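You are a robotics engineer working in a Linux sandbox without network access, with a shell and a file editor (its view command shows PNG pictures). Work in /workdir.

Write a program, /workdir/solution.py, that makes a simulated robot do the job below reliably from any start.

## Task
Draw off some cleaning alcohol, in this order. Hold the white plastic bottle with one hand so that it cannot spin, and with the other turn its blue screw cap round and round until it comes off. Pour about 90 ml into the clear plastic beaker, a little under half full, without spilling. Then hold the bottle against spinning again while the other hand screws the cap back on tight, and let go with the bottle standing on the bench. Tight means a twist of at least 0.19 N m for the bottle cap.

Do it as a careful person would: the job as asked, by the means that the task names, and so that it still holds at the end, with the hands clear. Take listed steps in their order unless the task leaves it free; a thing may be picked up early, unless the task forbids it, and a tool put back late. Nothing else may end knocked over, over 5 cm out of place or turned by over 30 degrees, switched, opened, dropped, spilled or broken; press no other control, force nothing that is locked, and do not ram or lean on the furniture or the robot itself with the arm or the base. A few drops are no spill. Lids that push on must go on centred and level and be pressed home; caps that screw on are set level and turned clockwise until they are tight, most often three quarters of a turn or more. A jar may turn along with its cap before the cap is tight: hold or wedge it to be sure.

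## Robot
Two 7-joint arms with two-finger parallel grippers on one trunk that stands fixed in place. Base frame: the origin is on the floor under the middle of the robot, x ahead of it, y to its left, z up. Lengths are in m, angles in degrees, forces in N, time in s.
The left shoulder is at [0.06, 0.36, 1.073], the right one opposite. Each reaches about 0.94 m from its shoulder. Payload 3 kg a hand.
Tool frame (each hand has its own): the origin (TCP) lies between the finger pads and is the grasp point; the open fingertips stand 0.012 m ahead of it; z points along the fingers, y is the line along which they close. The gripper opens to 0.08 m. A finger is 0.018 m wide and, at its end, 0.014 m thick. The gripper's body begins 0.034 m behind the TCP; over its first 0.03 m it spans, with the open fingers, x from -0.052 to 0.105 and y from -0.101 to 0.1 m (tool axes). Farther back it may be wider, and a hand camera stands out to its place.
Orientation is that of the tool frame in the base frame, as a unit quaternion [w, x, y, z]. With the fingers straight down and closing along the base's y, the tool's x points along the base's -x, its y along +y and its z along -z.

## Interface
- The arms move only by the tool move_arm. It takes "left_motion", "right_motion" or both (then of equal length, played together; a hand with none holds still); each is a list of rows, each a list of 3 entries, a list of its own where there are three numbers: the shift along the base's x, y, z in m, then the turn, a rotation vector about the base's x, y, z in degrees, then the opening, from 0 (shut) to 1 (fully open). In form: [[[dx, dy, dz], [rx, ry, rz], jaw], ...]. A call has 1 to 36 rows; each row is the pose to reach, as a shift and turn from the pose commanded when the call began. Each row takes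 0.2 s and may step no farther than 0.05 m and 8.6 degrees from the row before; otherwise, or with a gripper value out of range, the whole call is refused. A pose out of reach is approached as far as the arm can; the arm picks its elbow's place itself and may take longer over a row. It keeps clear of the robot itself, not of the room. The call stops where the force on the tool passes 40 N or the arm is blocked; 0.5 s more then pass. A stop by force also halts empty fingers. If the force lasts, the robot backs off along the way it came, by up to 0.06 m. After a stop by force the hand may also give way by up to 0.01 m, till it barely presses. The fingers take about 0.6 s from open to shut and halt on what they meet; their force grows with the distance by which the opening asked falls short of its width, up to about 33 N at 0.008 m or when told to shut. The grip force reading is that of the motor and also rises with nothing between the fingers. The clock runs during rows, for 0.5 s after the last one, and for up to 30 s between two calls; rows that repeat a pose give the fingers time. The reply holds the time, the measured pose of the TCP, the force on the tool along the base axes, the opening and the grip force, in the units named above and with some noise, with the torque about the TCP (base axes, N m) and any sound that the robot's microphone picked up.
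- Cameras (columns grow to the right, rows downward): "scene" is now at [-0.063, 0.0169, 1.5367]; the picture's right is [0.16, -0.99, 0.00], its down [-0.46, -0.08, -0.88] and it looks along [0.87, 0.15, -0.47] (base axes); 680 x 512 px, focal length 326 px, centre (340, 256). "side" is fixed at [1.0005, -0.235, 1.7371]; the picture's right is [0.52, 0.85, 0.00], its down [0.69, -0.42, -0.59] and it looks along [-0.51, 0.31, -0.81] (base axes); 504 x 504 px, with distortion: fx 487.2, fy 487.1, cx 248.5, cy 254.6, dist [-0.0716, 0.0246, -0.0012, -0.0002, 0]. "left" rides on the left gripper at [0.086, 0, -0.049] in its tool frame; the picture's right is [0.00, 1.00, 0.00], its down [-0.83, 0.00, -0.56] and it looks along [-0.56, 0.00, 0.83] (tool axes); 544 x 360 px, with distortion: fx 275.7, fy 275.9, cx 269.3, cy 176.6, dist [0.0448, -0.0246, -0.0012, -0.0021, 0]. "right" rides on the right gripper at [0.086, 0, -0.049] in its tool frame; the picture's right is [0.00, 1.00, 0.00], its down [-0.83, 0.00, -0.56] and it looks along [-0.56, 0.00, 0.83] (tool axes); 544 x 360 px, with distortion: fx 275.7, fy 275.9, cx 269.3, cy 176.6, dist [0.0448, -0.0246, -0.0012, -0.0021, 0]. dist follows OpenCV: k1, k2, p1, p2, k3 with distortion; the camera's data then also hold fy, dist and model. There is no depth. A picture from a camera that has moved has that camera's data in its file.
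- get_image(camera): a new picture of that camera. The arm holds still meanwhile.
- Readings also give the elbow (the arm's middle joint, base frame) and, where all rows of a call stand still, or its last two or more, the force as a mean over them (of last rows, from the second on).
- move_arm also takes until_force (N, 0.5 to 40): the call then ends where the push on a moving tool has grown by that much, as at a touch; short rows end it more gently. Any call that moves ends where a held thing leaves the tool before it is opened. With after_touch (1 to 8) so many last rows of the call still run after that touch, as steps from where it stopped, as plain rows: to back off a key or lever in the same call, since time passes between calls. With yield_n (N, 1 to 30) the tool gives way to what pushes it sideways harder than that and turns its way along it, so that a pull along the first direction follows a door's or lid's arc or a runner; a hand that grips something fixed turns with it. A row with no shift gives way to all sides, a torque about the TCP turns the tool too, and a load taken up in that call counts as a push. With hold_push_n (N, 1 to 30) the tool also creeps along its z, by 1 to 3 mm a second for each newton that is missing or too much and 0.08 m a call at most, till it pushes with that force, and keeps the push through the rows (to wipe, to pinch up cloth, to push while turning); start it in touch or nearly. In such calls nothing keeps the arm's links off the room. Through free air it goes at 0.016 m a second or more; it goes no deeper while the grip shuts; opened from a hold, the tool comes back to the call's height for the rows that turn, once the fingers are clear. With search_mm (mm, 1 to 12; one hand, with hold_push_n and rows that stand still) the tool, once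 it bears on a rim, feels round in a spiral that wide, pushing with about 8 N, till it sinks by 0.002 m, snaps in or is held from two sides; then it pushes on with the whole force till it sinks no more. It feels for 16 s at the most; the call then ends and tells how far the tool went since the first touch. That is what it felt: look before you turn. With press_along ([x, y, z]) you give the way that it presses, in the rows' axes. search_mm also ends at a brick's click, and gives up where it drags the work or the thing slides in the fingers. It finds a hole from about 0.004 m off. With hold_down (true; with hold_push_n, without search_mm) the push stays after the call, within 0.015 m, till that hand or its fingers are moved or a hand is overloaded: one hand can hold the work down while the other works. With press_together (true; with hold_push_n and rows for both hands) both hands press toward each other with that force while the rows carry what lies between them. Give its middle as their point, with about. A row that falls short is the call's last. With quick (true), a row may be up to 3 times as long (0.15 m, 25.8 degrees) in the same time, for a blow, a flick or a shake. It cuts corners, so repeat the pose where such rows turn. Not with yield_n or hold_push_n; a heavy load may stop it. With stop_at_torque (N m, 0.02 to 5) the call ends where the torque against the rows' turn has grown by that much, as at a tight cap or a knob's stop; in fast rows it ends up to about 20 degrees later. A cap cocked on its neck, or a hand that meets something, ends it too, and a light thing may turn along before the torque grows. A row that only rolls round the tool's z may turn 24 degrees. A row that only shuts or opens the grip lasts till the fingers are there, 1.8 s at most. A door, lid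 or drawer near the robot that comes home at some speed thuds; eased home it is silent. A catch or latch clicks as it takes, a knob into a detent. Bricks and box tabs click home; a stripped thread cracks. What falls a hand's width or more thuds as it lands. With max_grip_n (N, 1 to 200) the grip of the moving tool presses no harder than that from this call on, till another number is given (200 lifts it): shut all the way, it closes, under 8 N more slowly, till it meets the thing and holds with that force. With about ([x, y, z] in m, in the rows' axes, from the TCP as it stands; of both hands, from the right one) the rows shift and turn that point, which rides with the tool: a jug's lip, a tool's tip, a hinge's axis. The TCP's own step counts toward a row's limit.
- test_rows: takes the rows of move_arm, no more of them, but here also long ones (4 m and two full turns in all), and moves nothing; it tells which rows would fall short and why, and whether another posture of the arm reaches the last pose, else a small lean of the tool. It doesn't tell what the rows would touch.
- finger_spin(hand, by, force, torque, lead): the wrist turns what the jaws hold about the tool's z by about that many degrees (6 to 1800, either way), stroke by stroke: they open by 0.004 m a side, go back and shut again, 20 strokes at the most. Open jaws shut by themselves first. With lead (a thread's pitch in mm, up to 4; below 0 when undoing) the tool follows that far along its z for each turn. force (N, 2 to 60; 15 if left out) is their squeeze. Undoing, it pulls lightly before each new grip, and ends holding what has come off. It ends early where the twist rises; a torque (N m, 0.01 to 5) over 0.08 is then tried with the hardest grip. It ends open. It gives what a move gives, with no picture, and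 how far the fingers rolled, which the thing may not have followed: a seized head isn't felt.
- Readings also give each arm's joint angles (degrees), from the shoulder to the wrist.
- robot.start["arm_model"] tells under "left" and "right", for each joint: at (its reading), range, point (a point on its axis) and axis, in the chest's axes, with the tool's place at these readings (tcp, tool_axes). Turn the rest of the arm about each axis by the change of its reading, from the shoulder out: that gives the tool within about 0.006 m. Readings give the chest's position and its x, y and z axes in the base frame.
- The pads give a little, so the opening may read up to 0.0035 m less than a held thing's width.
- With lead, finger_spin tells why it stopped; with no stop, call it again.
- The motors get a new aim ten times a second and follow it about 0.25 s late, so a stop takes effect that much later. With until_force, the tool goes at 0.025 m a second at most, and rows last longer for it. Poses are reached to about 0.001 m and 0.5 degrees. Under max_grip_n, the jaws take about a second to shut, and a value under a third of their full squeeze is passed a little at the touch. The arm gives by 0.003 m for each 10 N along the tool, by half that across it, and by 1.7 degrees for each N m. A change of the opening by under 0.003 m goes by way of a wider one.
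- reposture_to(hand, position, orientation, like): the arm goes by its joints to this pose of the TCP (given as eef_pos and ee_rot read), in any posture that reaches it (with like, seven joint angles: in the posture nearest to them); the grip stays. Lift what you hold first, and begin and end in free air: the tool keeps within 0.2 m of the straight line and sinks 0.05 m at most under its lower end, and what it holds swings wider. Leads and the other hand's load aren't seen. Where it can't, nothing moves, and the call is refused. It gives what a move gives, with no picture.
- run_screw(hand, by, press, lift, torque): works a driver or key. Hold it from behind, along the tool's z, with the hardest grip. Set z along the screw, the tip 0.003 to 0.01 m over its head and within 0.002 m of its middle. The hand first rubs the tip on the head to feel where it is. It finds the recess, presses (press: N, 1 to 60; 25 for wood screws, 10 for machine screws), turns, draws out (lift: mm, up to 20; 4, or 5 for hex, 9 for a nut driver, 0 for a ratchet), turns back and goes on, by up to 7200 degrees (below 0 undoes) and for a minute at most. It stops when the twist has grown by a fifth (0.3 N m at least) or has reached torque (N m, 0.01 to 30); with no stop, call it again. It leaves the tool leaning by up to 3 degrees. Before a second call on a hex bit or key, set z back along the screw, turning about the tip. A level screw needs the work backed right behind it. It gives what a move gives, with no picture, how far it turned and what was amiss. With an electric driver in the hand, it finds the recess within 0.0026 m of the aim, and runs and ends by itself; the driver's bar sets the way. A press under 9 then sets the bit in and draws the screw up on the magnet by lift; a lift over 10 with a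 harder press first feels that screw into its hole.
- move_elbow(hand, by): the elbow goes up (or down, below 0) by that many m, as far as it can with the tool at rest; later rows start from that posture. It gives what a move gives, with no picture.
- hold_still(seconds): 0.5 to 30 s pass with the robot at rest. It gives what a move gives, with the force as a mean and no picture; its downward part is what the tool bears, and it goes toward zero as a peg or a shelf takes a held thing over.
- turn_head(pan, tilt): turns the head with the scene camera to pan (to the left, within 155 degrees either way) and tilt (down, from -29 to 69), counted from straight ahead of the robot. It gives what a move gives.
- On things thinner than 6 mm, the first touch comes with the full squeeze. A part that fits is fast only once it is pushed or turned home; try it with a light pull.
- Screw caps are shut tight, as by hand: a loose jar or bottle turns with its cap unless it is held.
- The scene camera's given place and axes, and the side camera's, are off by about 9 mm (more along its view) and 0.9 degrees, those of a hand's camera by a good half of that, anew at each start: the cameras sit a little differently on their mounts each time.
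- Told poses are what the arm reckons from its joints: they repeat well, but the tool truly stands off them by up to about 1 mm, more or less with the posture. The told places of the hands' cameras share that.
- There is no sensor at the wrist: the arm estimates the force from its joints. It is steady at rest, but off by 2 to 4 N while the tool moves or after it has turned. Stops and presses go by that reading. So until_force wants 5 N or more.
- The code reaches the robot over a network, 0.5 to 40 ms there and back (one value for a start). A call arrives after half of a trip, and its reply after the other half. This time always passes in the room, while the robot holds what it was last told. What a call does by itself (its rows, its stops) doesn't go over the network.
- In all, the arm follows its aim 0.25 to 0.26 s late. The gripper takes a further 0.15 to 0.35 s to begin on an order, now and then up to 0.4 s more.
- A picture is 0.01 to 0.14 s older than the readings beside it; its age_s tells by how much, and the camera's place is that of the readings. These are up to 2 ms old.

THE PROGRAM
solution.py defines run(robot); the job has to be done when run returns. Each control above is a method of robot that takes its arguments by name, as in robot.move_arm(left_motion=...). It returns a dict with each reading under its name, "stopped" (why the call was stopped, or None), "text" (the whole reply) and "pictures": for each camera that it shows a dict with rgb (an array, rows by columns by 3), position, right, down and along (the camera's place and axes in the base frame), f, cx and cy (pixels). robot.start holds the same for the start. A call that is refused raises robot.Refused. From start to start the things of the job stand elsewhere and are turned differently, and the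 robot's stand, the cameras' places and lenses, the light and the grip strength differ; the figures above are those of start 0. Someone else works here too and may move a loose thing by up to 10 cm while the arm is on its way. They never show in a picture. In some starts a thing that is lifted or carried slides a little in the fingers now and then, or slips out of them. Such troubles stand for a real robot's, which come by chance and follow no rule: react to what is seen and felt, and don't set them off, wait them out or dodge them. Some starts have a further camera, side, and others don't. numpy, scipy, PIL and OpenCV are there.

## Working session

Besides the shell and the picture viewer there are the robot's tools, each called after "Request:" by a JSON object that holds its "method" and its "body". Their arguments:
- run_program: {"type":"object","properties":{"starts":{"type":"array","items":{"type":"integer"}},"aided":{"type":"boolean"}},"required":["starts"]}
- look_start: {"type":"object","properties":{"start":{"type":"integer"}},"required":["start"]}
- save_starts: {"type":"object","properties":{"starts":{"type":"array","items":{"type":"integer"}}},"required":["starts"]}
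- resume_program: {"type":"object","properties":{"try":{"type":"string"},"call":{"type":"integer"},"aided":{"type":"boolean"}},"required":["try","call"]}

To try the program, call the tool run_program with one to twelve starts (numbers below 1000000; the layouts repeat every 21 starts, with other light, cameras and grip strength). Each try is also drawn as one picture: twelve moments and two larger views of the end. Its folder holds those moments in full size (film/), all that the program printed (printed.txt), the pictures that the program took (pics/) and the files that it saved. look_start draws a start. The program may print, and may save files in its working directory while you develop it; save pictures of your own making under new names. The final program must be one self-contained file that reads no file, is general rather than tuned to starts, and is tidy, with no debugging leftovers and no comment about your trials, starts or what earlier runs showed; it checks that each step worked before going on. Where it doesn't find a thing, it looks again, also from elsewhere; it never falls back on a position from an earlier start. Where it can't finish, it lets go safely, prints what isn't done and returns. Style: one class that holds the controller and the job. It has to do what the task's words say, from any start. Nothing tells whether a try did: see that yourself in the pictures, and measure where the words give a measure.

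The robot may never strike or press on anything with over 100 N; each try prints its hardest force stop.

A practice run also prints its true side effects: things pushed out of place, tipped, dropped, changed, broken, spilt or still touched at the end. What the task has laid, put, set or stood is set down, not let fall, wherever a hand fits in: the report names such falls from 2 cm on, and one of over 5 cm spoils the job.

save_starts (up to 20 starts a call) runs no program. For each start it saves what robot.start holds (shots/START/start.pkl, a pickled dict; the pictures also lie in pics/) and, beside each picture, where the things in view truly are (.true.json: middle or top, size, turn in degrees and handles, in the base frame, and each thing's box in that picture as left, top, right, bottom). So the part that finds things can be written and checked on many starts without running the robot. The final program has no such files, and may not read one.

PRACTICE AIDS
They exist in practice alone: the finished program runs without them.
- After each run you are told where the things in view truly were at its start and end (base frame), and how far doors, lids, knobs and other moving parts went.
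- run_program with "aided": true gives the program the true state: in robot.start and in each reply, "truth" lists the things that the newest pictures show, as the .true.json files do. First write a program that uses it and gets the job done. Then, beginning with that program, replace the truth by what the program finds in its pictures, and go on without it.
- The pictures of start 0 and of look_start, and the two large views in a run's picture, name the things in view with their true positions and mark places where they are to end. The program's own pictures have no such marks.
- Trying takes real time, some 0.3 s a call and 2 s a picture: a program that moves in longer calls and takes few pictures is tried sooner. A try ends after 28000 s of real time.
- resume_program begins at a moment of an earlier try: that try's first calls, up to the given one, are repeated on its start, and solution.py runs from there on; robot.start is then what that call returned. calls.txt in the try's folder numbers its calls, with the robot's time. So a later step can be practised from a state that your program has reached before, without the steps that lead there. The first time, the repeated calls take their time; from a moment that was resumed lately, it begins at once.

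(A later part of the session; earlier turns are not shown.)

```bash
cd /workdir && cat src/f_job.py
```

```text
class AlcoholJob:
    """Controls the two arms through the job. A step that goes wrong raises RuntimeError and is begun anew."""

    def __init__(self, robot):
        self.robot = robot
        self.reading = robot.start
        self.arms = {hand: make_arm(robot.start, hand) for hand in SIDE}
        self.opening = {hand: 0.08 for hand in SIDE}
        self.bench = USUAL_BENCH
        self.mats = self.mounts = None  # found by the first survey
        self.to_edge = self.to_clutter = None  # distances over the bench map
        self.place = {}  # feet of the things that stand on the bench
        self.grip = None  # how the bottle is held
        self.cap_hand = None  # the hand that holds the loose cap
        self.way_back = []  # hands and poses that lead out of the pouring pose
        self.capped, self.to_pour, self.tightened = True, True, False
        self.dry_tilt = 77.0  # nothing more is expected to flow before this tilt
        self.most_seen_ml = 0.0
        self.setbacks = 0
        self.chance = np.random.default_rng(0)

    # ------------------------------------------------------------ moving

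    def pose(self, hand):
        quaternion = np.roll(self.reading[f"{hand}_ee_rot"], -1)
        return np.array(self.reading[f"{hand}_eef_pos"]), Rotation.from_quat(quaternion).as_matrix()

    def posture(self, hand):
        return np.radians([self.reading[f"{hand}_joint angles"]])

    def holds(self, hand, diameter):
        return abs(self.reading[f"{hand}_gripper_width"] - (diameter - 0.0015)) < 0.003

    def follow(self, hand, poses, **options):
        """Plays one row for each pose. Gives why it was stopped, if it was."""
        for first in range(0, len(poses), 36):
            position, axes = self.pose(hand)
            rows = [[(p - position).tolist(), np.degrees(turn_between(axes, a)).tolist(), self.opening[hand] / 0.08]
                    for p, a in poses[first:first + 36]]
            self.reading = self.robot.move_arm(**{f"{hand}_motion": rows}, **options)
            if self.reading["stopped"]:
                return self.reading["stopped"]
        return None

    def move(self, hand, *poses, pace=1.0):
        """Goes smoothly from pose to pose on straight lines."""
        rows, last = [], self.pose(hand)
        for pose in poses:
            count = strides(last, pose, 0.026 * pace, 4.8 * pace) + 1
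            rows += [between(last, pose, (1 - np.cos(np.pi * k / count)) / 2) for k in range(1, count + 1)]
            last = pose
        stopped = self.follow(hand, rows + [last])
        if stopped or strides(self.pose(hand), last, 0.006, 2.5) > 1:
            raise RuntimeError(f"the {hand} hand didn't get there ({stopped or 'it fell short'})")
        if strides(self.pose(hand), last, 0.0008, 0.5) > 1:
            self.follow(hand, [last, last])

    def jaws(self, hand, *openings):
        for self.opening[hand] in openings:
            row = [[0, 0, 0], [0, 0, 0], self.opening[hand] / 0.08]
            self.reading = self.robot.move_arm(**{f"{hand}_motion": [row, row]})

    def touch_down(self, hand, depth):
        """Lowers the hand slowly till what it holds bears on something. Tells whether it does."""
        position, axes = self.pose(hand)
        return bool(self.follow(hand, [(position - UP * d, axes) for d in np.arange(0.0008, depth, 0.0008)], until_force=6))

    def wait(self, seconds):
        self.reading = self.robot.hold_still(seconds=seconds)

    def overhead(self, hand, position, axes):
        """The pose in free air over this one, drawn in toward the shoulder where the arm is too short for it."""
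        high = at_height(position, self.bench + FREE_HEIGHT)
        to_wrist = high - 0.207 * axes[:, 2] - self.arms[hand].points[0]
        return high - 1.15 * max(0, np.linalg.norm(to_wrist) - 0.765) * heading(bearing_of(to_wrist)), axes

    def rise(self, hand):
        position, axes = self.pose(hand)
        if position[2] < self.bench + FREE_HEIGHT - 0.01:
            clear = at_height(position, max(position[2], self.bench + SIGHT_HEIGHT))
            self.move(hand, (clear, axes), self.overhead(hand, position, axes))

    def travel(self, hand, pose, posture=None):
        """Goes by the joints to a pose in free air, in legs that stay high over the bench."""
        arm = self.arms[hand]
        if posture is None:
            posture = seeded(arm, FROM_ABOVE, pose[0][None], pose[1])[0]
        self.rise(hand)
        start = self.posture(hand)
        legs = 1 + int(np.degrees(np.abs(posture - start)[0, :6].max()) / 50)
        for leg in range(1, legs + 1):
            via = start + (posture - start) * leg / legs
            position, axes = (part[0] for part in forward(arm, via)[:2])
            centres, radii = arm_balls(arm, via, HAND_BALLS)
            lowest = min(position[2] - 0.04, (centres[0, :, 2] - radii)[centres[0, :, 0] > AREA[0][0]].min(initial=9))
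            position, axes = pose if leg == legs else (position + UP * max(0, self.bench + 0.22 - lowest), axes)
            self.reading = self.robot.reposture_to(
                hand=hand, position=position.tolist(), orientation=np.roll(Rotation.from_matrix(axes).as_quat(), 1).tolist(),
                like=np.degrees(solve(arm, via, position, axes, 8)[0]).tolist())
        if strides(self.pose(hand), pose, 0.01, 3) > 1:
            raise RuntimeError(f"the {hand} arm didn't reach its posture")

    def park(self, hand):
        if strides(self.pose(hand), mirrored(hand, PARK), 0.02, 5) > 1:
            self.travel(hand, mirrored(hand, PARK))

    # ------------------------------------------------------------ seeing

    def picture(self, hand):
        view = make_view(hand, self.robot.get_image(camera=hand)["pictures"][hand])
        view.tool = (*self.pose(hand), self.reading[f"{hand}_gripper_width"])
        return view

    def develop(self, view):
        add_colours(view, self.mats[view.hand])
        remount(view, self.mounts[view.hand])
        view.hidden = finger_mask(view, *view.tool)
        return view

    def look(self, hand):
        return self.develop(self.picture(hand))

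    def survey(self, shift):
        """Looks over the bench with both hands, finds the things of the job and maps the rest."""
        views = []
        for hand in SIDE:
            for number, pose in enumerate(SURVEY):
                position, axes = mirrored(hand, pose)
                (self.move if number else self.travel)(hand, (position + shift, axes))
                views.append(self.picture(hand))
        if self.mounts is None:
            self.mats = {hand: mat_colour([view for view in views if view.hand == hand]) for hand in SIDE}
            for view in views:
                add_colours(view, self.mats[view.hand])
            self.mounts, self.bench = calibrate(views)
        views = [self.develop(view) for view in views]
        self.place = {}
        self.locate("bottle", views)
        self.capped = cap_rise(views, self.place["bottle"], UP, 0.002)[1] > 0.3
        DEBUG("capped", *cap_rise(views, self.place["bottle"], UP, 0.002))
        views = [without(view, (BODY, RING, CAP_ON), self.place["bottle"]) for view in views]
        for name in ("beaker",) if self.capped else ("cap", "beaker"):
            self.locate(name, views)
            views = [without(view, (THINGS[name].part,), self.place[name]) for view in views]
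        top, heights = map_bench(views, self.bench)
        self.to_edge = CELL * (ndimage.distance_transform_edt(top) - ndimage.distance_transform_edt(~top))
        self.to_clutter = {height: CELL * ndimage.distance_transform_edt(heights < height) for height in (FLAT, TALL)}

    def locate(self, name, views):
        foot, score = find(views, (THINGS[name].part,), np.array([0.8, 0.0, self.bench]), 0.56)
        DEBUG("survey", name, foot, score)
        if score < THINGS[name].least_score:
            raise RuntimeError(f"the {name} isn't seen standing on the bench")
        self.place[name] = foot

    def confirm(self, name, view, may_be_hidden=False):
        """Checks that a thing still stands where it was. Gives its foot as this view shows it."""
        thing, before = THINGS[name], self.place[name]
        foot, score = find([view], (thing.part,), before, 0.02)
        DEBUG("confirm", name, foot, score)
        if score < thing.least_score or apart(foot, before) > 0.012:
            foot, score = find([view], (thing.part,), before, 0.12)
            DEBUG("confirm wide", name, foot, score)
            moved = score > thing.least_score + 0.12 and apart(foot, before) > 0.012
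            if moved:
                self.place[name] = foot
            if moved or not may_be_hidden:
                raise RuntimeError(f"the {name} is no longer seen where it was")
        elif apart(foot, before) > 0.004 and not may_be_hidden:
            self.place[name] = foot
        return foot

    def sight(self, hand, part, foot):
        """The foot of a small upright part, from two looks from opposite sides whose errors cancel."""
        position = at_height(foot, self.bench + SIGHT_HEIGHT)
        bearing = bearing_of(foot - self.arms[hand].points[0])
        rolls = [(position, aim(bearing, 90, -SIDE[hand] * roll)) for roll in np.linspace(45, 225, 10)]
        self.travel(hand, self.overhead(hand, *rolls[0]))
        self.move(hand, rolls[0])
        views = [self.look(hand)]
        self.follow(hand, [(self.pose(hand)[0], self.pose(hand)[1] @ rolls[0][1].T @ axes) for _, axes in rolls[1:]])
        self.move(hand, rolls[-1])
        views.append(self.look(hand))
        found, score = find(views, (part,), foot, 0.014, free_height=True)
        DEBUG("sight", foot, found, score)
        if score < 0.4:
            raise RuntimeError("the cap or the neck isn't seen from above")
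        return found

    def see_in_hand(self, hand, parts, guesses):
        """The lie of the held parts that best fits a picture from their hand. It leans only if the guesses do."""
        view, pose = self.look(hand), self.pose(hand)
        view.hidden[:] = False
        lie, fit = climb(lambda lies, grain: outline_score([view], parts, *stance(pose, lies), grain),
                         guesses, [0.003, 0.001, 0.003, min(0.06, np.ptp(guesses[:, 3]))], 0.003)
        DEBUG("in hand", (lie[:3] * 1000).round(1), np.degrees(lie[3]).round(1), round(fit, 2))
        if fit < 0.2:
            raise RuntimeError(f"what the {hand} hand should hold isn't seen in it")
        return lie

    def bottle_parts(self):
        return (BODY, RING, CAP_ON) if self.capped else (BODY, RING)

    def check_grip(self):
        """Notes how the bottle lies in the fingers now, and objects if it has slid far."""
        grip = self.grip
        if self.reading[f"{grip.hand}_gripper_width"] < 0.015:
            raise RuntimeError("the bottle has slipped out of the fingers")
        slides = choices(np.arange(-0.054, 0.0091, 0.003), [0], np.arange(-0.018, 0.0331, 0.003), np.arange(-4, 5) * 0.09)
        seen = self.see_in_hand(grip.hand, self.bottle_parts(), grip.first_seen + slides)
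        grip.lie = upright_lie(grip.height) + seen - grip.first_seen
        if np.any(np.abs(grip.lie - grip.known_lie) > [0.015, 0.008, 0.009, 0.14]):
            grip.known_lie = grip.lie
            raise RuntimeError("the bottle has slid in the fingers")

    # ------------------------------------------------------------ planning

    def room(self, points, ignore):
        """Distance of points from the things on the bench."""
        cells, over = map_cell(points), points[..., 2] - self.bench
        prisms = [(distance[cells], height) for height, distance in self.to_clutter.items()]
        prisms += [(apart(points, foot) - THINGS[name].radius, THINGS[name].height)
                   for name, foot in self.place.items() if name not in ignore]
        return np.min([np.hypot(np.maximum(beside, 0), np.maximum(over - height, 0)) for beside, height in prisms], 0)

    def rehearse(self, hand, postures, path, tool_balls, ignore=("bottle",), other_arm=None):
        """Follows many paths in thought. Gives their costs by the worst moment, and the postures at their ends."""
        arm, cost = self.arms[hand], 0.0
        count = max(len(np.atleast_2d(position)) for position, _ in path)
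        postures = np.broadcast_to(postures, (count, 7))
        for start, end in zip(path, path[1:]):
            steps = strides(start, end, 0.03, 12)
            for step in range(1, steps + 1):
                position, axes = between(start, end, step / steps)
                before, postures = postures, solve(arm, postures, position, axes, 3)
                tcp, reached, joints, _ = forward(arm, postures)
                miss = np.linalg.norm(tcp - position, axis=-1) + 0.1 * np.abs(reached - axes).max((1, 2))
                stretch = np.linalg.norm(joints[:, 5] - joints[:, 0], axis=-1)
                to_limit = np.degrees(np.minimum(postures - arm.limits[0], arm.limits[1] - postures).min(1))
                centres, radii = arm_balls(arm, postures, tool_balls)
                off_bench = np.hypot(np.maximum(-self.to_edge[map_cell(centres)] - 0.01, 0),
                                     np.maximum(centres[..., 2] - self.bench, 0)) - radii
                now = (HOPELESS * (miss > 0.002) + shortfall(to_limit, 4, 20) + shortfall(-stretch, -0.709, -0.67)
                       + shortfall(stretch, 0.27, 0.35) + shortfall(-np.degrees(np.abs(postures - before).max(1)), -35, -15)
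                       + shortfall(joints[:, 3, 2] - joints[:, 0, 2], -0.03, 0.08)
                       + shortfall(arm.side * joints[:, 3, 1], 0.08, 0.22)
                       + shortfall(off_bench[:, len(tool_balls) - len(HAND_BALLS):].min(1), 0.005, 0.012)
                       + 2 * shortfall(off_bench[:, len(tool_balls):].min(1), 0.012, 0.035)
                       + 2 * shortfall((self.room(centres, ignore) - radii).min(1), 0.004, 0.03))
                if other_arm is not None:
                    now += shortfall(gap_between(centres, radii, *other_arm), 0.03, 0.07)
                cost = np.maximum(cost, now)
        # After a setback, chance has a say among the good ways, so that the same one isn't taken again and again.
        return cost + self.chance.uniform(0, 0.25 * self.setbacks, count), postures

    def balls_of(self, hand, posture):
        centres, radii = arm_balls(self.arms[hand], np.atleast_2d(posture), gripper_balls(0.058, HOLD_HEIGHT))
        return centres[0], radii

    def free_spots(self, room, ignore):
        spots = choices(np.arange(0.5, 0.86, 0.025), np.arange(-0.45, 0.46, 0.025), [self.bench])
        return spots[(self.to_edge[map_cell(spots)] > 0.06) & (self.room(spots, ignore) > room)]

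    def grip_path(self, position, axes):
        """From free air down in front of the bottle and in."""
        back = -heading(bearing_of(axes[..., 2]))
        return [(at_height(position + (STAND_OFF + 0.04) * back, self.bench + FREE_HEIGHT), axes),
< truncated lines 270-446 >
...(OTHER[self.grip.hand])
            hand, self.grip = self.grip.hand, None
            width = self.reading[f"{hand}_gripper_width"]
            self.jaws(hand, *np.minimum(width + np.array([0.004, 0.008, 0.08]), 0.08))
            self.move(hand, self.grip_path(*self.pose(hand))[1], pace=0.4)
            view = self.look(hand)
            self.rise(hand)
            self.confirm("bottle", view)

    def fetch(self, cost_here):
        """Carries the bottle to a place that suits both hands, if that is worth it. Tells whether it did."""
        spots = self.free_spots(0.08, ("bottle",))[::2]
        spots = spots[np.abs(spots[:, 1]) < 0.24]
        stations = sorted((plan for hand in SIDE for plan in self.plan_stations(hand, spots)), key=lambda plan: plan.cost)
        feet = np.array(list(dict.fromkeys(tuple(plan.foot) for plan in stations))[:8])
        worth = {tuple(plan.foot): plan.cost for plan in reversed(stations)}
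        plans = []
        for hand in SIDE if stations else ():
            for grip in self.plan_grips(hand, [self.place["bottle"]], (HOLD_HEIGHT, 0.085))[:4]:
                plans += [SimpleNamespace(grip=grip, carry=carry, cost=grip.cost + 15 * grip.height + carry.cost + worth[tuple(carry.foot)])
                          for carry in self.plan_carries(hand, grip.end, upright_lie(grip.height), feet)]
        plan = min(plans, key=lambda plan: plan.cost, default=None)
        if plan is None or plan.cost > cost_here:
            return False
        DEBUG("fetch", cost_here, plan.cost, plan.carry)
        self.take_bottle(plan.grip)
        self.set_down(plan.carry)
        self.let_go()
        return True

    def hold_for_capping(self):
        """Holds the bottle on the bench where the other hand reaches its cap. Gives that other hand."""
        def here():
            return [plan for hand in SIDE for plan in self.plan_stations(hand, self.place["bottle"][None])]

        plans = here()
        cost = min([plan.cost for plan in plans], default=HOPELESS)
        if cost > (2.5 if self.capped else 9) and self.fetch(cost):
            plans = here()
        self.take_bottle(cheapest(plans, "hold the bottle"))
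        return OTHER[self.grip.hand]

    def hold_for_pouring(self):
        """Takes the bottle anew unless the present grip suits. Gives the plans for pouring and for watching."""
        plan, watch = self.plan_watched_pour() if self.grip else (None, None)
        if plan is None or plan.cost > 4.5:
            self.let_go()
            grips = []
            for hand in SIDE:
                for grip in self.plan_grips(hand, [self.place["bottle"]], [HOLD_HEIGHT]):
                    if sum(other.hand == hand and other.end[4] * grip.end[4] > 0 for other in grips) < 2:
                        grip.cost += min([plan.cost for plan in self.plan_pours(hand, grip.end)], default=HOPELESS)
                        grips.append(grip)
            self.take_bottle(cheapest([grip for grip in grips if grip.cost < HOPELESS], "pour into the beaker"))
            plan, watch = self.plan_watched_pour()
        if plan is None:
            raise RuntimeError("found no way to watch the beaker while pouring")
        return plan, watch

    # ------------------------------------------------------------ handling the cap

    def plan_from_above(self, hand, spots, costs):
        """Ways from where this hand is to a cap on any of these spots, clear of the bottle and its hand."""
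        position, axes = self.pose(hand)
        options = choices(np.c_[spots, costs], np.arange(-160, 161, 20))
        turned = aim(bearing_of(axes[:, 0]) + options[:, 4], 90.0)
        path = [(position, axes), (at_height(options[:, :3], position[2]), turned), (options[:, :3] + CAP_GRIP * UP, turned)]
        other_arm = self.balls_of(OTHER[hand], self.posture(OTHER[hand]))
        cost, above = self.rehearse(hand, self.posture(hand), path[:2], gripper_balls(0.05), ("bottle", "cap"))
        cost = np.maximum(cost, self.rehearse(hand, above, path[1:], gripper_balls(0.05), ("cap",), other_arm)[0])
        return feasible(cost + options[:, 3] + np.abs(options[:, 4]) / 600, foot=options[:, :3], axes=turned)

    def grip_cap(self, hand, foot, axes):
        self.move(hand, (foot + CAP_GRIP * UP, axes), pace=0.25)
        self.jaws(hand, 0.036, 0.0)
        if not self.holds(hand, 0.032):
            raise RuntimeError("the fingers didn't close on the cap")

    def lay_cap_aside(self):
        hand = self.cap_hand
        spots, costs = self.cap_spots(hand, self.place["bottle"])
        best = np.argsort(costs)[:60]
        plan = cheapest(self.plan_from_above(hand, spots[best], costs[best]), "lay the cap aside")
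        DEBUG("cap spot", plan.foot, plan.cost)
        self.move(hand, (at_height(plan.foot, self.pose(hand)[0][2]), plan.axes), pace=0.5)
        self.move(hand, (plan.foot + (CAP_GRIP + 0.012) * UP, plan.axes), pace=0.6)
        self.touch_down(hand, 0.018)
        self.place["cap"], self.cap_hand = plan.foot, None
        self.jaws(hand, 0.034, 0.038, 0.05)
        self.move(hand, (plan.foot + 0.06 * UP, plan.axes), pace=0.4)
        self.confirm("cap", self.look(hand))
        self.opening[hand] = 0.08
        self.rise(hand)

    def pick_up_cap(self, hand):
        """Grips the cap that lies on the bench. Gives its lie in the fingers as the camera sees it."""
        cap = self.place["cap"] = at_height(self.sight(hand, CAP, self.place["cap"]), self.bench)
        axes = cheapest(self.plan_from_above(hand, [cap], [0]), "pick up the cap").axes
        self.opening[hand] = 0.05
        self.move(hand, (cap + SIGHT_HEIGHT * UP, axes), (cap + 0.05 * UP, axes), pace=0.8)
        self.confirm("cap", self.look(hand))
        self.grip_cap(hand, self.place["cap"] + 0.001 * UP, axes)
        near = np.arange(-0.006, 0.0061, 0.003)
        first_seen = self.see_in_hand(hand, (CAP_ON,), CAP_LIE + choices(near, near / 3, near, [0]))
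        self.cap_hand = hand
        return first_seen

    def set_cap_on(self, hand, neck, first_seen):
        """Brings the held cap over the neck of a bottle with that foot and lowers it onto the thread."""
        position, axes = self.pose(hand)
        self.move(hand, (position + 0.015 * UP, axes), pace=0.25)
        self.move(hand, *[(at_height(over, self.bench + CAP_CARRY), axes) for over in (position, neck)], pace=0.5)
        near = np.arange(-0.012, 0.0121, 0.003)
        slide = self.see_in_hand(hand, (CAP_ON,), first_seen + choices(near, [0], near, near * 30)) - first_seen
        if not self.holds(hand, 0.032) or np.any(np.abs(slide) > [0.007, 0.004, 0.009, 0.1]):
            raise RuntimeError("the cap has slid in the fingers")
        on_seat = neck + (CAP_SEAT + CAP_GRIP + 0.001) * UP - axes @ slide[:3]
        self.move(hand, (on_seat + 0.019 * UP, axes), pace=0.3)
        self.touch_down(hand, 0.021)
        if self.pose(hand)[0][2] > on_seat[2] + 0.007:
            self.follow(hand, [self.pose(hand)] * 3, hold_push_n=8, search_mm=6)
        DEBUG("on neck", self.pose(hand)[0] - on_seat)
        if self.pose(hand)[0][2] > on_seat[2] + 0.007 or self.cap_off_seat() > 0.0055:
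            self.move(hand, (at_height(self.pose(hand)[0], self.bench + CAP_CARRY), axes), pace=0.3)
            raise RuntimeError("the cap didn't go over the neck")
        self.cap_hand, self.capped = None, True
        self.jaws(hand, 0.035, 0.05)

    def cap_off_seat(self):
        """How far the cap is above its seat, as the hand that holds the bottle sees it."""
        view = self.look(self.grip.hand)
        rise, score = cap_rise([view], *stance(self.pose(self.grip.hand), self.grip.first_seen), 0.001)
        DEBUG("cap rise", rise, score)
        return rise if score > 0.1 else BOTTLE_HEIGHT - CAP_SEAT

    # ------------------------------------------------------------ the job

    def uncap(self):
        hand = self.hold_for_capping()
        cap = self.sight(hand, CAP, self.place["bottle"] + CAP_SEAT * UP)
        axes = aim(bearing_of(self.pose(hand)[1][:, 0]), 90.0)
        self.opening[hand] = 0.05
        self.move(hand, (cap + 0.04 * UP, axes), pace=0.6)
        self.grip_cap(hand, cap, axes)
        for force in (30, 45, 60):
            self.reading = self.robot.finger_spin(hand=hand, by=-720, force=force, lead=-THREAD_PITCH_MM)
            if "come off" in (self.reading["stopped"] or ""):
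                break
        else:
            raise RuntimeError("the cap didn't come off")
        self.jaws(hand, 0.0)
        position, axes = self.pose(hand)
        self.move(hand, (at_height(position, self.bench + CAP_CARRY), axes), pace=0.25)
        if not self.holds(hand, 0.032):
            raise RuntimeError("the cap slipped out of the fingers")
        self.cap_hand, self.capped = hand, False
        self.lay_cap_aside()

    def poured_ml(self, hand):
        """What this hand's camera sees in the beaker."""
        for _ in range(3):
            view = self.look(hand)
            level, strength = liquid_level(view, self.confirm("beaker", view))
            seen = ML_PER_METRE * (level - BEAKER_FLOOR) if strength > 0.016 else 0.0
            DEBUG("level", level, strength, round(seen))
            if seen > self.most_seen_ml - 15:
                self.most_seen_ml = max(self.most_seen_ml, seen)
                return seen
        raise RuntimeError("the liquid in the beaker isn't seen clearly")

    def tilt_till_enough(self, style):
        """Tilts the bottle step by step, by less as less is missing."""
        hand, tilt, missing = self.grip.hand, self.dry_tilt, WANTED_ML - self.most_seen_ml
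        while missing > 3:
            tilt += np.clip(0.55 * missing / ML_PER_DEGREE, 0.4, 2.5)
            DEBUG("tilt", tilt, missing)
            if tilt > 100:
                raise RuntimeError("no more liquid is seen to arrive in the beaker")
            self.move(hand, self.pour_pose(self.grip.lie, style, tilt), pace=0.25)
            self.dry_tilt = max(self.dry_tilt, tilt - 3)
            self.wait(3.5)
            self.check_grip()
            missing = WANTED_ML - self.poured_ml(OTHER[hand])

    def retrace(self, keep=0):
        while len(self.way_back) > keep:
            self.move(*self.way_back.pop(), pace=0.6)
            self.wait(1)

    def pour(self):
        plan, watch = self.hold_for_pouring()
        hand, watcher = self.grip.hand, OTHER[self.grip.hand]
        DEBUG("pour", plan, "watch", watch.cost, watch.low[0], np.degrees(watch.start).round())
        home = SimpleNamespace(foot=self.place["bottle"], bearing=bearing_of(self.pose(hand)[1][:, 2]), lift=plan.lift)

        def tilt_to(tilt):
            self.carry(self.pour_pose(self.grip.lie, plan.style, tilt), watcher=watcher)
            self.way_back.append((hand, self.pose(hand)))

        self.travel(watcher, watch.high, watch.start)
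        self.confirm("beaker", self.look(watcher), may_be_hidden=True)
        self.carry(*plan.path[1:3], watcher=watcher)
        tilt_to(0)
        tilt_to(45)
        self.way_back.insert(1, (watcher, watch.high))
        self.move(watcher, watch.low, pace=0.8)
        while self.poured_ml(watcher) < WANTED_ML - 7:
            tilt_to(65)
            self.tilt_till_enough(plan.style)
            self.retrace(keep=3)
        self.to_pour = False
        self.retrace()
        self.check_grip()
        self.set_down(home)

    def recap(self):
        hand = self.hold_for_capping()
        neck = at_height(self.sight(hand, RING, self.place["bottle"]), self.bench)
        self.set_cap_on(hand, neck, self.pick_up_cap(hand))
        self.grip_cap(hand, neck + (CAP_SEAT + 0.004) * UP, aim(bearing_of(self.pose(hand)[1][:, 0]), 90.0))
        self.opening[hand] = 0.05
        for force in (30, 45, 60):
            self.reading = self.robot.finger_spin(hand=hand, by=720, force=force, torque=TIGHT_NM, lead=THREAD_PITCH_MM)
            if "torque asked" in (self.reading["stopped"] or ""):
                break
        else:
            raise RuntimeError("the cap didn't get tight")
        if self.cap_off_seat() > 0.0012:
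            raise RuntimeError("the cap is stuck above its seat")
        self.tightened = True

    def stand_bottle_nearby(self):
        """Sets a lifted bottle down on the nearest free place, or where it came from."""
        hand = self.grip.hand
        self.check_grip()
        below = at_height(self.pose(hand)[0], self.bench)
        spots = self.free_spots(0.06, ("bottle",))
        spots = np.vstack([self.place["bottle"], spots[np.argsort(apart(spots, below))[:30]]])
        plans = self.plan_carries(hand, self.posture(hand), self.grip.lie, spots)
        for plan in plans:
            plan.cost += 8 * apart(plan.foot, below) + 5 * apart(plan.foot, self.place["bottle"])
        self.set_down(cheapest(plans, "set the bottle down"))

    def clear_hands(self):
        """Sets down whatever is held and takes both hands away."""
        self.retrace()
        if self.cap_hand and self.reading[f"{self.cap_hand}_gripper_width"] > 0.01:
            self.lay_cap_aside()
        self.cap_hand = None
        for hand in SIDE:
            if not (self.grip and self.grip.hand == hand):
                self.jaws(hand, 0.08)
                self.park(hand)
        if self.grip:
            hand = self.grip.hand
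            if self.grip.aloft and self.reading[f"{hand}_gripper_width"] > 0.015:
                self.stand_bottle_nearby()
            self.let_go()
            self.park(hand)

    def give_up(self):
        """Lets go as gently as it still can, and tells what isn't done."""
        with suppress(RuntimeError, self.robot.Refused):
            self.clear_hands()
        for hand in SIDE:
            with suppress(RuntimeError, self.robot.Refused):
                if self.opening[hand] == 0:
                    self.touch_down(hand, self.pose(hand)[0][2] - self.bench)
                    self.jaws(hand, 0.08)
                self.rise(hand)
        left = [("pouring 90 ml into the beaker", self.to_pour), ("screwing the cap back on tight", not self.tightened)]
        print("Not done:", "; ".join(step for step, undone in left if undone) or "seeing the bottle stand free")

    def run(self):
        for self.setbacks in range(ATTEMPTS):
            try:
                if self.setbacks:
                    self.clear_hands()
                self.survey(SURVEY_SHIFTS[self.setbacks % len(SURVEY_SHIFTS)])
                if self.capped and not self.tightened:
                    self.uncap()
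                if self.to_pour:
                    self.pour()
                if not self.tightened:
                    self.recap()
                self.clear_hands()
                print(f"Done: about {self.most_seen_ml:.0f} ml are in the beaker and the cap is tight.")
                return
            except (RuntimeError, self.robot.Refused) as trouble:
                DEBUG("SETBACK", trouble)
                print(f"Setback: {trouble}")
        self.give_up()
```

```bash
cd /workdir && sed -n 266,450p src/f_job.py
```

```text
    def grip_path(self, position, axes):
        """From free air down in front of the bottle and in."""
        back = -heading(bearing_of(axes[..., 2]))
        return [(at_height(position + (STAND_OFF + 0.04) * back, self.bench + FREE_HEIGHT), axes),
                (position + STAND_OFF * back, axes), (position, axes)]

    def plan_grips(self, hand, feet, heights):
        """Ways to take the bottle from the side, were it at any of these feet."""
        options = choices(feet, np.arange(-75, 76, 15), heights, FROM_SIDE)
        feet, heights = options[:, :3], options[:, 4]
        bearings = bearing_of(feet - self.arms[hand].points[0]) + options[:, 3]
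        path = self.grip_path(feet + heights[:, None] * UP, aim(bearings, 0.0))
        start = seeded(self.arms[hand], options[:, 5:], *path[0])
        cost, end = self.rehearse(hand, start, path, gripper_balls(0.08))
        return feasible(cost + 0.1 * np.abs(end[:, 2]), hand=[hand] * len(cost), foot=feet, bearing=bearings,
                        height=heights, start=start, end=end)

    def carry_path(self, start, lie, foot, bearing, lift):
        """Up, across and down till the bottle stands upright on foot."""
        lean = np.degrees(lie[3])
        axes = aim(bearing, np.clip(lean, -3, 3) - lean)
        end = foot - axes @ on_bottle(lie, 0.0)
        high = end[..., 2] + lift
        return [start, (at_height(start[0], high), start[1]), (at_height(end, high), axes), (end, axes)]

    def plan_carries(self, hand, posture, lie, feet):
        """Ways to set the held bottle down at any of these feet and withdraw."""
        start = tuple(part[0] for part in forward(self.arms[hand], np.atleast_2d(posture))[:2])
        options = choices(feet, np.arange(-75, 76, 15), LIFTS)
        bearings = bearing_of(start[1][:, 2]) + options[:, 3]
        path = self.carry_path(start, lie, options[:, :3], bearings, options[:, 4])
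        cost, end = self.rehearse(hand, posture, path, gripper_balls(0.058, RING_HEIGHT - lie[0]))
        cost = np.maximum(cost, self.rehearse(hand, end, self.grip_path(*path[-1])[::-1], gripper_balls(0.08))[0])
        return feasible(cost + 15 * options[:, 4] + np.abs(options[:, 3]) / 400, foot=options[:, :3], bearing=bearings, lift=options[:, 4])

    def pour_pose(self, lie, style, tilt):
        """The hand's pose at this tilt of the bottle; from 65 degrees on its lip is over the beaker's middle.

        The style tells the bearing of the axis that the bottle tilts about, to which side it tilts, by how much
        the hand comes to lie above it, and how far the hand is swung outward before it begins.
        """
        bearing, way, above, swing = np.moveaxis(style, -1, 0)
        early = max(0.0, 1 - tilt / 45)
        spin = Rotation.from_rotvec(np.multiply.outer(-way * above * (1 - early), [1, 0, 0]), degrees=True).as_matrix()
        bearing = bearing + swing * early
        lip = aim(bearing, 0.0, way * max(tilt, 65)) @ spin @ on_bottle(lie, BOTTLE_HEIGHT - 0.001)
        back = np.interp(tilt, [0, 45, 65], [0.06, 0.04, 0]) * heading(bearing)
        return at_height(self.place["beaker"] - lip - back, self.bench + POUR_HEIGHT), aim(bearing, 0.0, way * tilt) @ spin

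    def pour_path(self, start, lie, style, lift):
        """From the bench to beside the beaker, then tilting over it."""
        tilts = [self.pour_pose(lie, style, tilt) for tilt in (0, 45, 65, 96)]
        high = start[0][2] + lift
        return [start, (at_height(start[0], high), start[1]), (at_height(tilts[0][0], high), tilts[0][1])] + tilts

    def plan_pours(self, hand, posture):
        """Ways to pour for a hand that holds the bottle on the bench in this posture."""
        start = tuple(part[0] for part in forward(self.arms[hand], np.atleast_2d(posture))[:2])
        straight = bearing_of(self.place["beaker"] - self.arms[hand].points[0])
        options = choices(straight + np.arange(-60, 61, 12), (1, -1), (5, 20, 35, 50), (0, 30 * SIDE[hand]), LIFTS)
        style, lift = options[:, :4], options[:, 4]
        balls = gripper_balls(0.058, HOLD_HEIGHT)
        cost, end = self.rehearse(hand, posture, self.pour_path(start, upright_lie(HOLD_HEIGHT), style, lift), balls)
        sight_line = self.sight_lines(bearing_of(self.place["beaker"] - self.arms[OTHER[hand]].points[0]), 0.3, 45)
        cost += 3 * shortfall(gap_between(*arm_balls(self.arms[hand], end, balls), sight_line, np.zeros(12)), -0.11, 0.1)
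        return feasible(cost + 15 * lift + style[:, 2] / 80 + np.abs(style[:, 3]) / 300, style=style, lift=lift, end=end)

    def sight_lines(self, bearing, distance, slope):
        """Twelve points from near the beaker to a camera that looks down on it along this bearing and slope."""
        back = -np.asarray(distance)[..., None] * aim(bearing, slope)[..., 2]
        return self.place["beaker"] + 0.04 * UP + back[..., None, :] * np.linspace(0.15, 1, 12)[:, None]

    def plan_watches(self, hand, other_arm):
        """Poses from which this hand's camera sees the beaker's wall past the other arm, and poses high above them."""
        arm = self.arms[hand]
        holds = [(CAMERA_LEAN - 4, 180, *FROM_ABOVE[0])] + [(4 - CAMERA_LEAN, 0, *seed) for seed in FROM_SIDE]
        options = choices(bearing_of(self.place["beaker"] - arm.points[0]) + np.arange(-60, 61, 15),
                          (0.2, 0.25, 0.3, 0.36), (45, 35), holds)
        bearing, distance, slope, lean, roll = options[:, :5].T
        lines, axes = self.sight_lines(bearing, distance, slope), aim(bearing, slope + lean, roll)
        far = self.sight_lines(bearing, 0.42, slope)[:, -1] - axes @ CAMERA
        path = [(at_height(far, self.bench + FREE_HEIGHT), axes), (lines[:, -1] - axes @ CAMERA, axes)]
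        start = seeded(arm, options[:, 5:], *path[0])
        cost, _ = self.rehearse(hand, start, path, gripper_balls(0.08), (), other_arm)
        cost += shortfall(gap_between(lines, np.zeros(12), *other_arm), 0.018, 0.05)
        return feasible(cost + 4 * distance + (45 - slope) / 10 + 0.3 * (roll == 0),
                        high=list(zip(*path[0])), low=list(zip(*path[1])), start=start)

    def plan_watched_pour(self):
        """The best pour from the present grip that the other hand can watch, and how; else None twice."""
        hand, pairs = self.grip.hand, []
        for plan in self.plan_pours(hand, self.posture(hand))[:40]:
            plan.path = self.pour_path(self.pose(hand), self.grip.lie, plan.style, plan.lift)
            half_way = self.rehearse(hand, plan.end, plan.path[:3:-1], HAND_BALLS)[1]
            swept = zip(self.balls_of(hand, half_way), self.balls_of(hand, plan.end))
            watches = self.plan_watches(OTHER[hand], [np.concatenate(part) for part in swept])
            pairs += [(plan, watch) for watch in watches[:1]]
            if len(pairs) == 8:
                break
        return min(pairs, key=lambda pair: pair[0].cost + 0.7 * pair[1].cost, default=(None, None))

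    def cap_spots(self, hand, foot):
        """Places on this hand's side of a bottle where its cap may be laid, and their costs."""
        ignore = ("bottle", "cap")
        spots = self.free_spots(0.045, ignore)
        under_way = np.min([self.room(foot + share * (spots - foot), ignore) for share in (0.4, 0.6, 0.8)], 0)
        return spots, (3 * apart(spots, foot) + 0.6 * (under_way < 0.02) + shortfall(self.to_edge[map_cell(spots)], 0.03, 0.12)
                       + shortfall(-apart(spots, self.arms[hand].points[0]), -REACH_FROM_ABOVE, -0.62)
                       + shortfall(apart(spots, self.place["beaker"]), 0.09, 0.2)
                       + shortfall(SIDE[hand] * (spots - foot)[:, 1], 0.1, 0.17))

    def plan_stations(self, hand, feet):
        """Ways for this hand to hold the bottle at any of these feet while the other one works the cap."""
        shoulder = self.arms[OTHER[hand]].points[0]
        feet = feet[apart(feet, shoulder) < REACH_FROM_ABOVE]
        if not len(feet) or apart(self.place.get("cap", shoulder), shoulder) > REACH_FROM_ABOVE:
            return []
        plans = self.plan_grips(hand, feet, [HOLD_HEIGHT])
        for_cap = {tuple(foot): self.cap_spots(OTHER[hand], foot)[1].min(initial=9) * self.capped for foot in feet}
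        for plan in plans:
            plan.cost += 0.6 * for_cap[tuple(plan.foot)] + 0.5 * shortfall(-apart(plan.foot, shoulder), -REACH_FROM_ABOVE, -0.68)
            plan.cost += 0.5 * shortfall(self.to_edge[map_cell(plan.foot)], 0, 0.11) + 3 * apart(plan.foot, self.place["bottle"])
        plans.sort(key=lambda plan: plan.cost)
        for wrist in (1, -1) if self.to_pour else ():
            alike = [plan for plan in plans if np.sign(plan.end[4]) == wrist]
            pours = self.plan_pours(hand, alike[0].end) if alike else []
            for plan in alike:
                plan.cost += min(pours[0].cost, 4) if pours else 4
        return plans

    # ------------------------------------------------------------ handling the bottle

    def take_bottle(self, plan):
        hand, axes = plan.hand, aim(plan.bearing, 0.0)
        DEBUG("take", plan)

        def path():
            return self.grip_path(self.place["bottle"] + plan.height * UP, axes)

        self.park(OTHER[hand])
        self.travel(hand, path()[0], plan.start)
        for pose in (between(*path()[:2], 0.4), path()[1]):
            self.move(hand, pose, pace=0.7)
            self.confirm("bottle", self.look(hand))
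        self.move(hand, *path()[1:], pace=0.4)
        lie = upright_lie(plan.height)
        self.grip = SimpleNamespace(hand=hand, height=plan.height, lie=lie, known_lie=lie, first_seen=lie, aloft=False)
        self.jaws(hand, 0.064, 0.0)
        if not self.holds(hand, 0.058):
            raise RuntimeError("the fingers didn't close on the bottle")
        near = np.arange(-0.009, 0.0091, 0.003)
        self.grip.first_seen = self.see_in_hand(hand, self.bottle_parts(), lie + choices(near, near / 3, near, [0]))
        if np.abs(self.grip.first_seen - lie).max() > 0.007:
            raise RuntimeError("the bottle isn't in the middle of the fingers")

    def carry(self, *poses, watcher=None):
        """Moves the bottle gently, with a look every few centimetres; the hand makes up for small slides."""
        hand, lie = self.grip.hand, self.grip.lie
        self.grip.aloft = True
        for start, end in zip((self.pose(hand),) + poses, poses):
            legs = strides(start, end, 0.09, 50) if strides(start, end, 0.002, 1) > 1 else 0
            for leg in range(1, legs + 1):
                position, axes = between(start, end, leg / legs)
                self.move(hand, (position - axes[:, 0] * (self.grip.lie - lie)[0], axes), pace=0.6)
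                self.check_grip()
                if watcher:
                    self.confirm("beaker", self.look(watcher), may_be_hidden=True)

    def set_down(self, plan):
        hand = self.grip.hand
        self.carry(*self.carry_path(self.pose(hand), self.grip.lie, plan.foot, plan.bearing, plan.lift)[1:3])
        self.move(hand, self.carry_path(self.pose(hand), self.grip.lie, plan.foot, plan.bearing, 0.007)[2], pace=0.4)
        if not self.touch_down(hand, 0.016):
            raise RuntimeError("the bottle didn't meet the bench")
        self.place["bottle"], self.grip.aloft = plan.foot, False
        self.let_go()

    def let_go(self):
        """Opens the fingers little by little, so that the bottle stays put, and withdraws."""
        if self.grip:
            self.park(OTHER[self.grip.hand])
            hand, self.grip = self.grip.hand, None
            width = self.reading[f"{hand}_gripper_width"]
            self.jaws(hand, *np.minimum(width + np.array([0.004, 0.008, 0.08]), 0.08))
            self.move(hand, self.grip_path(*self.pose(hand))[1], pace=0.4)
```

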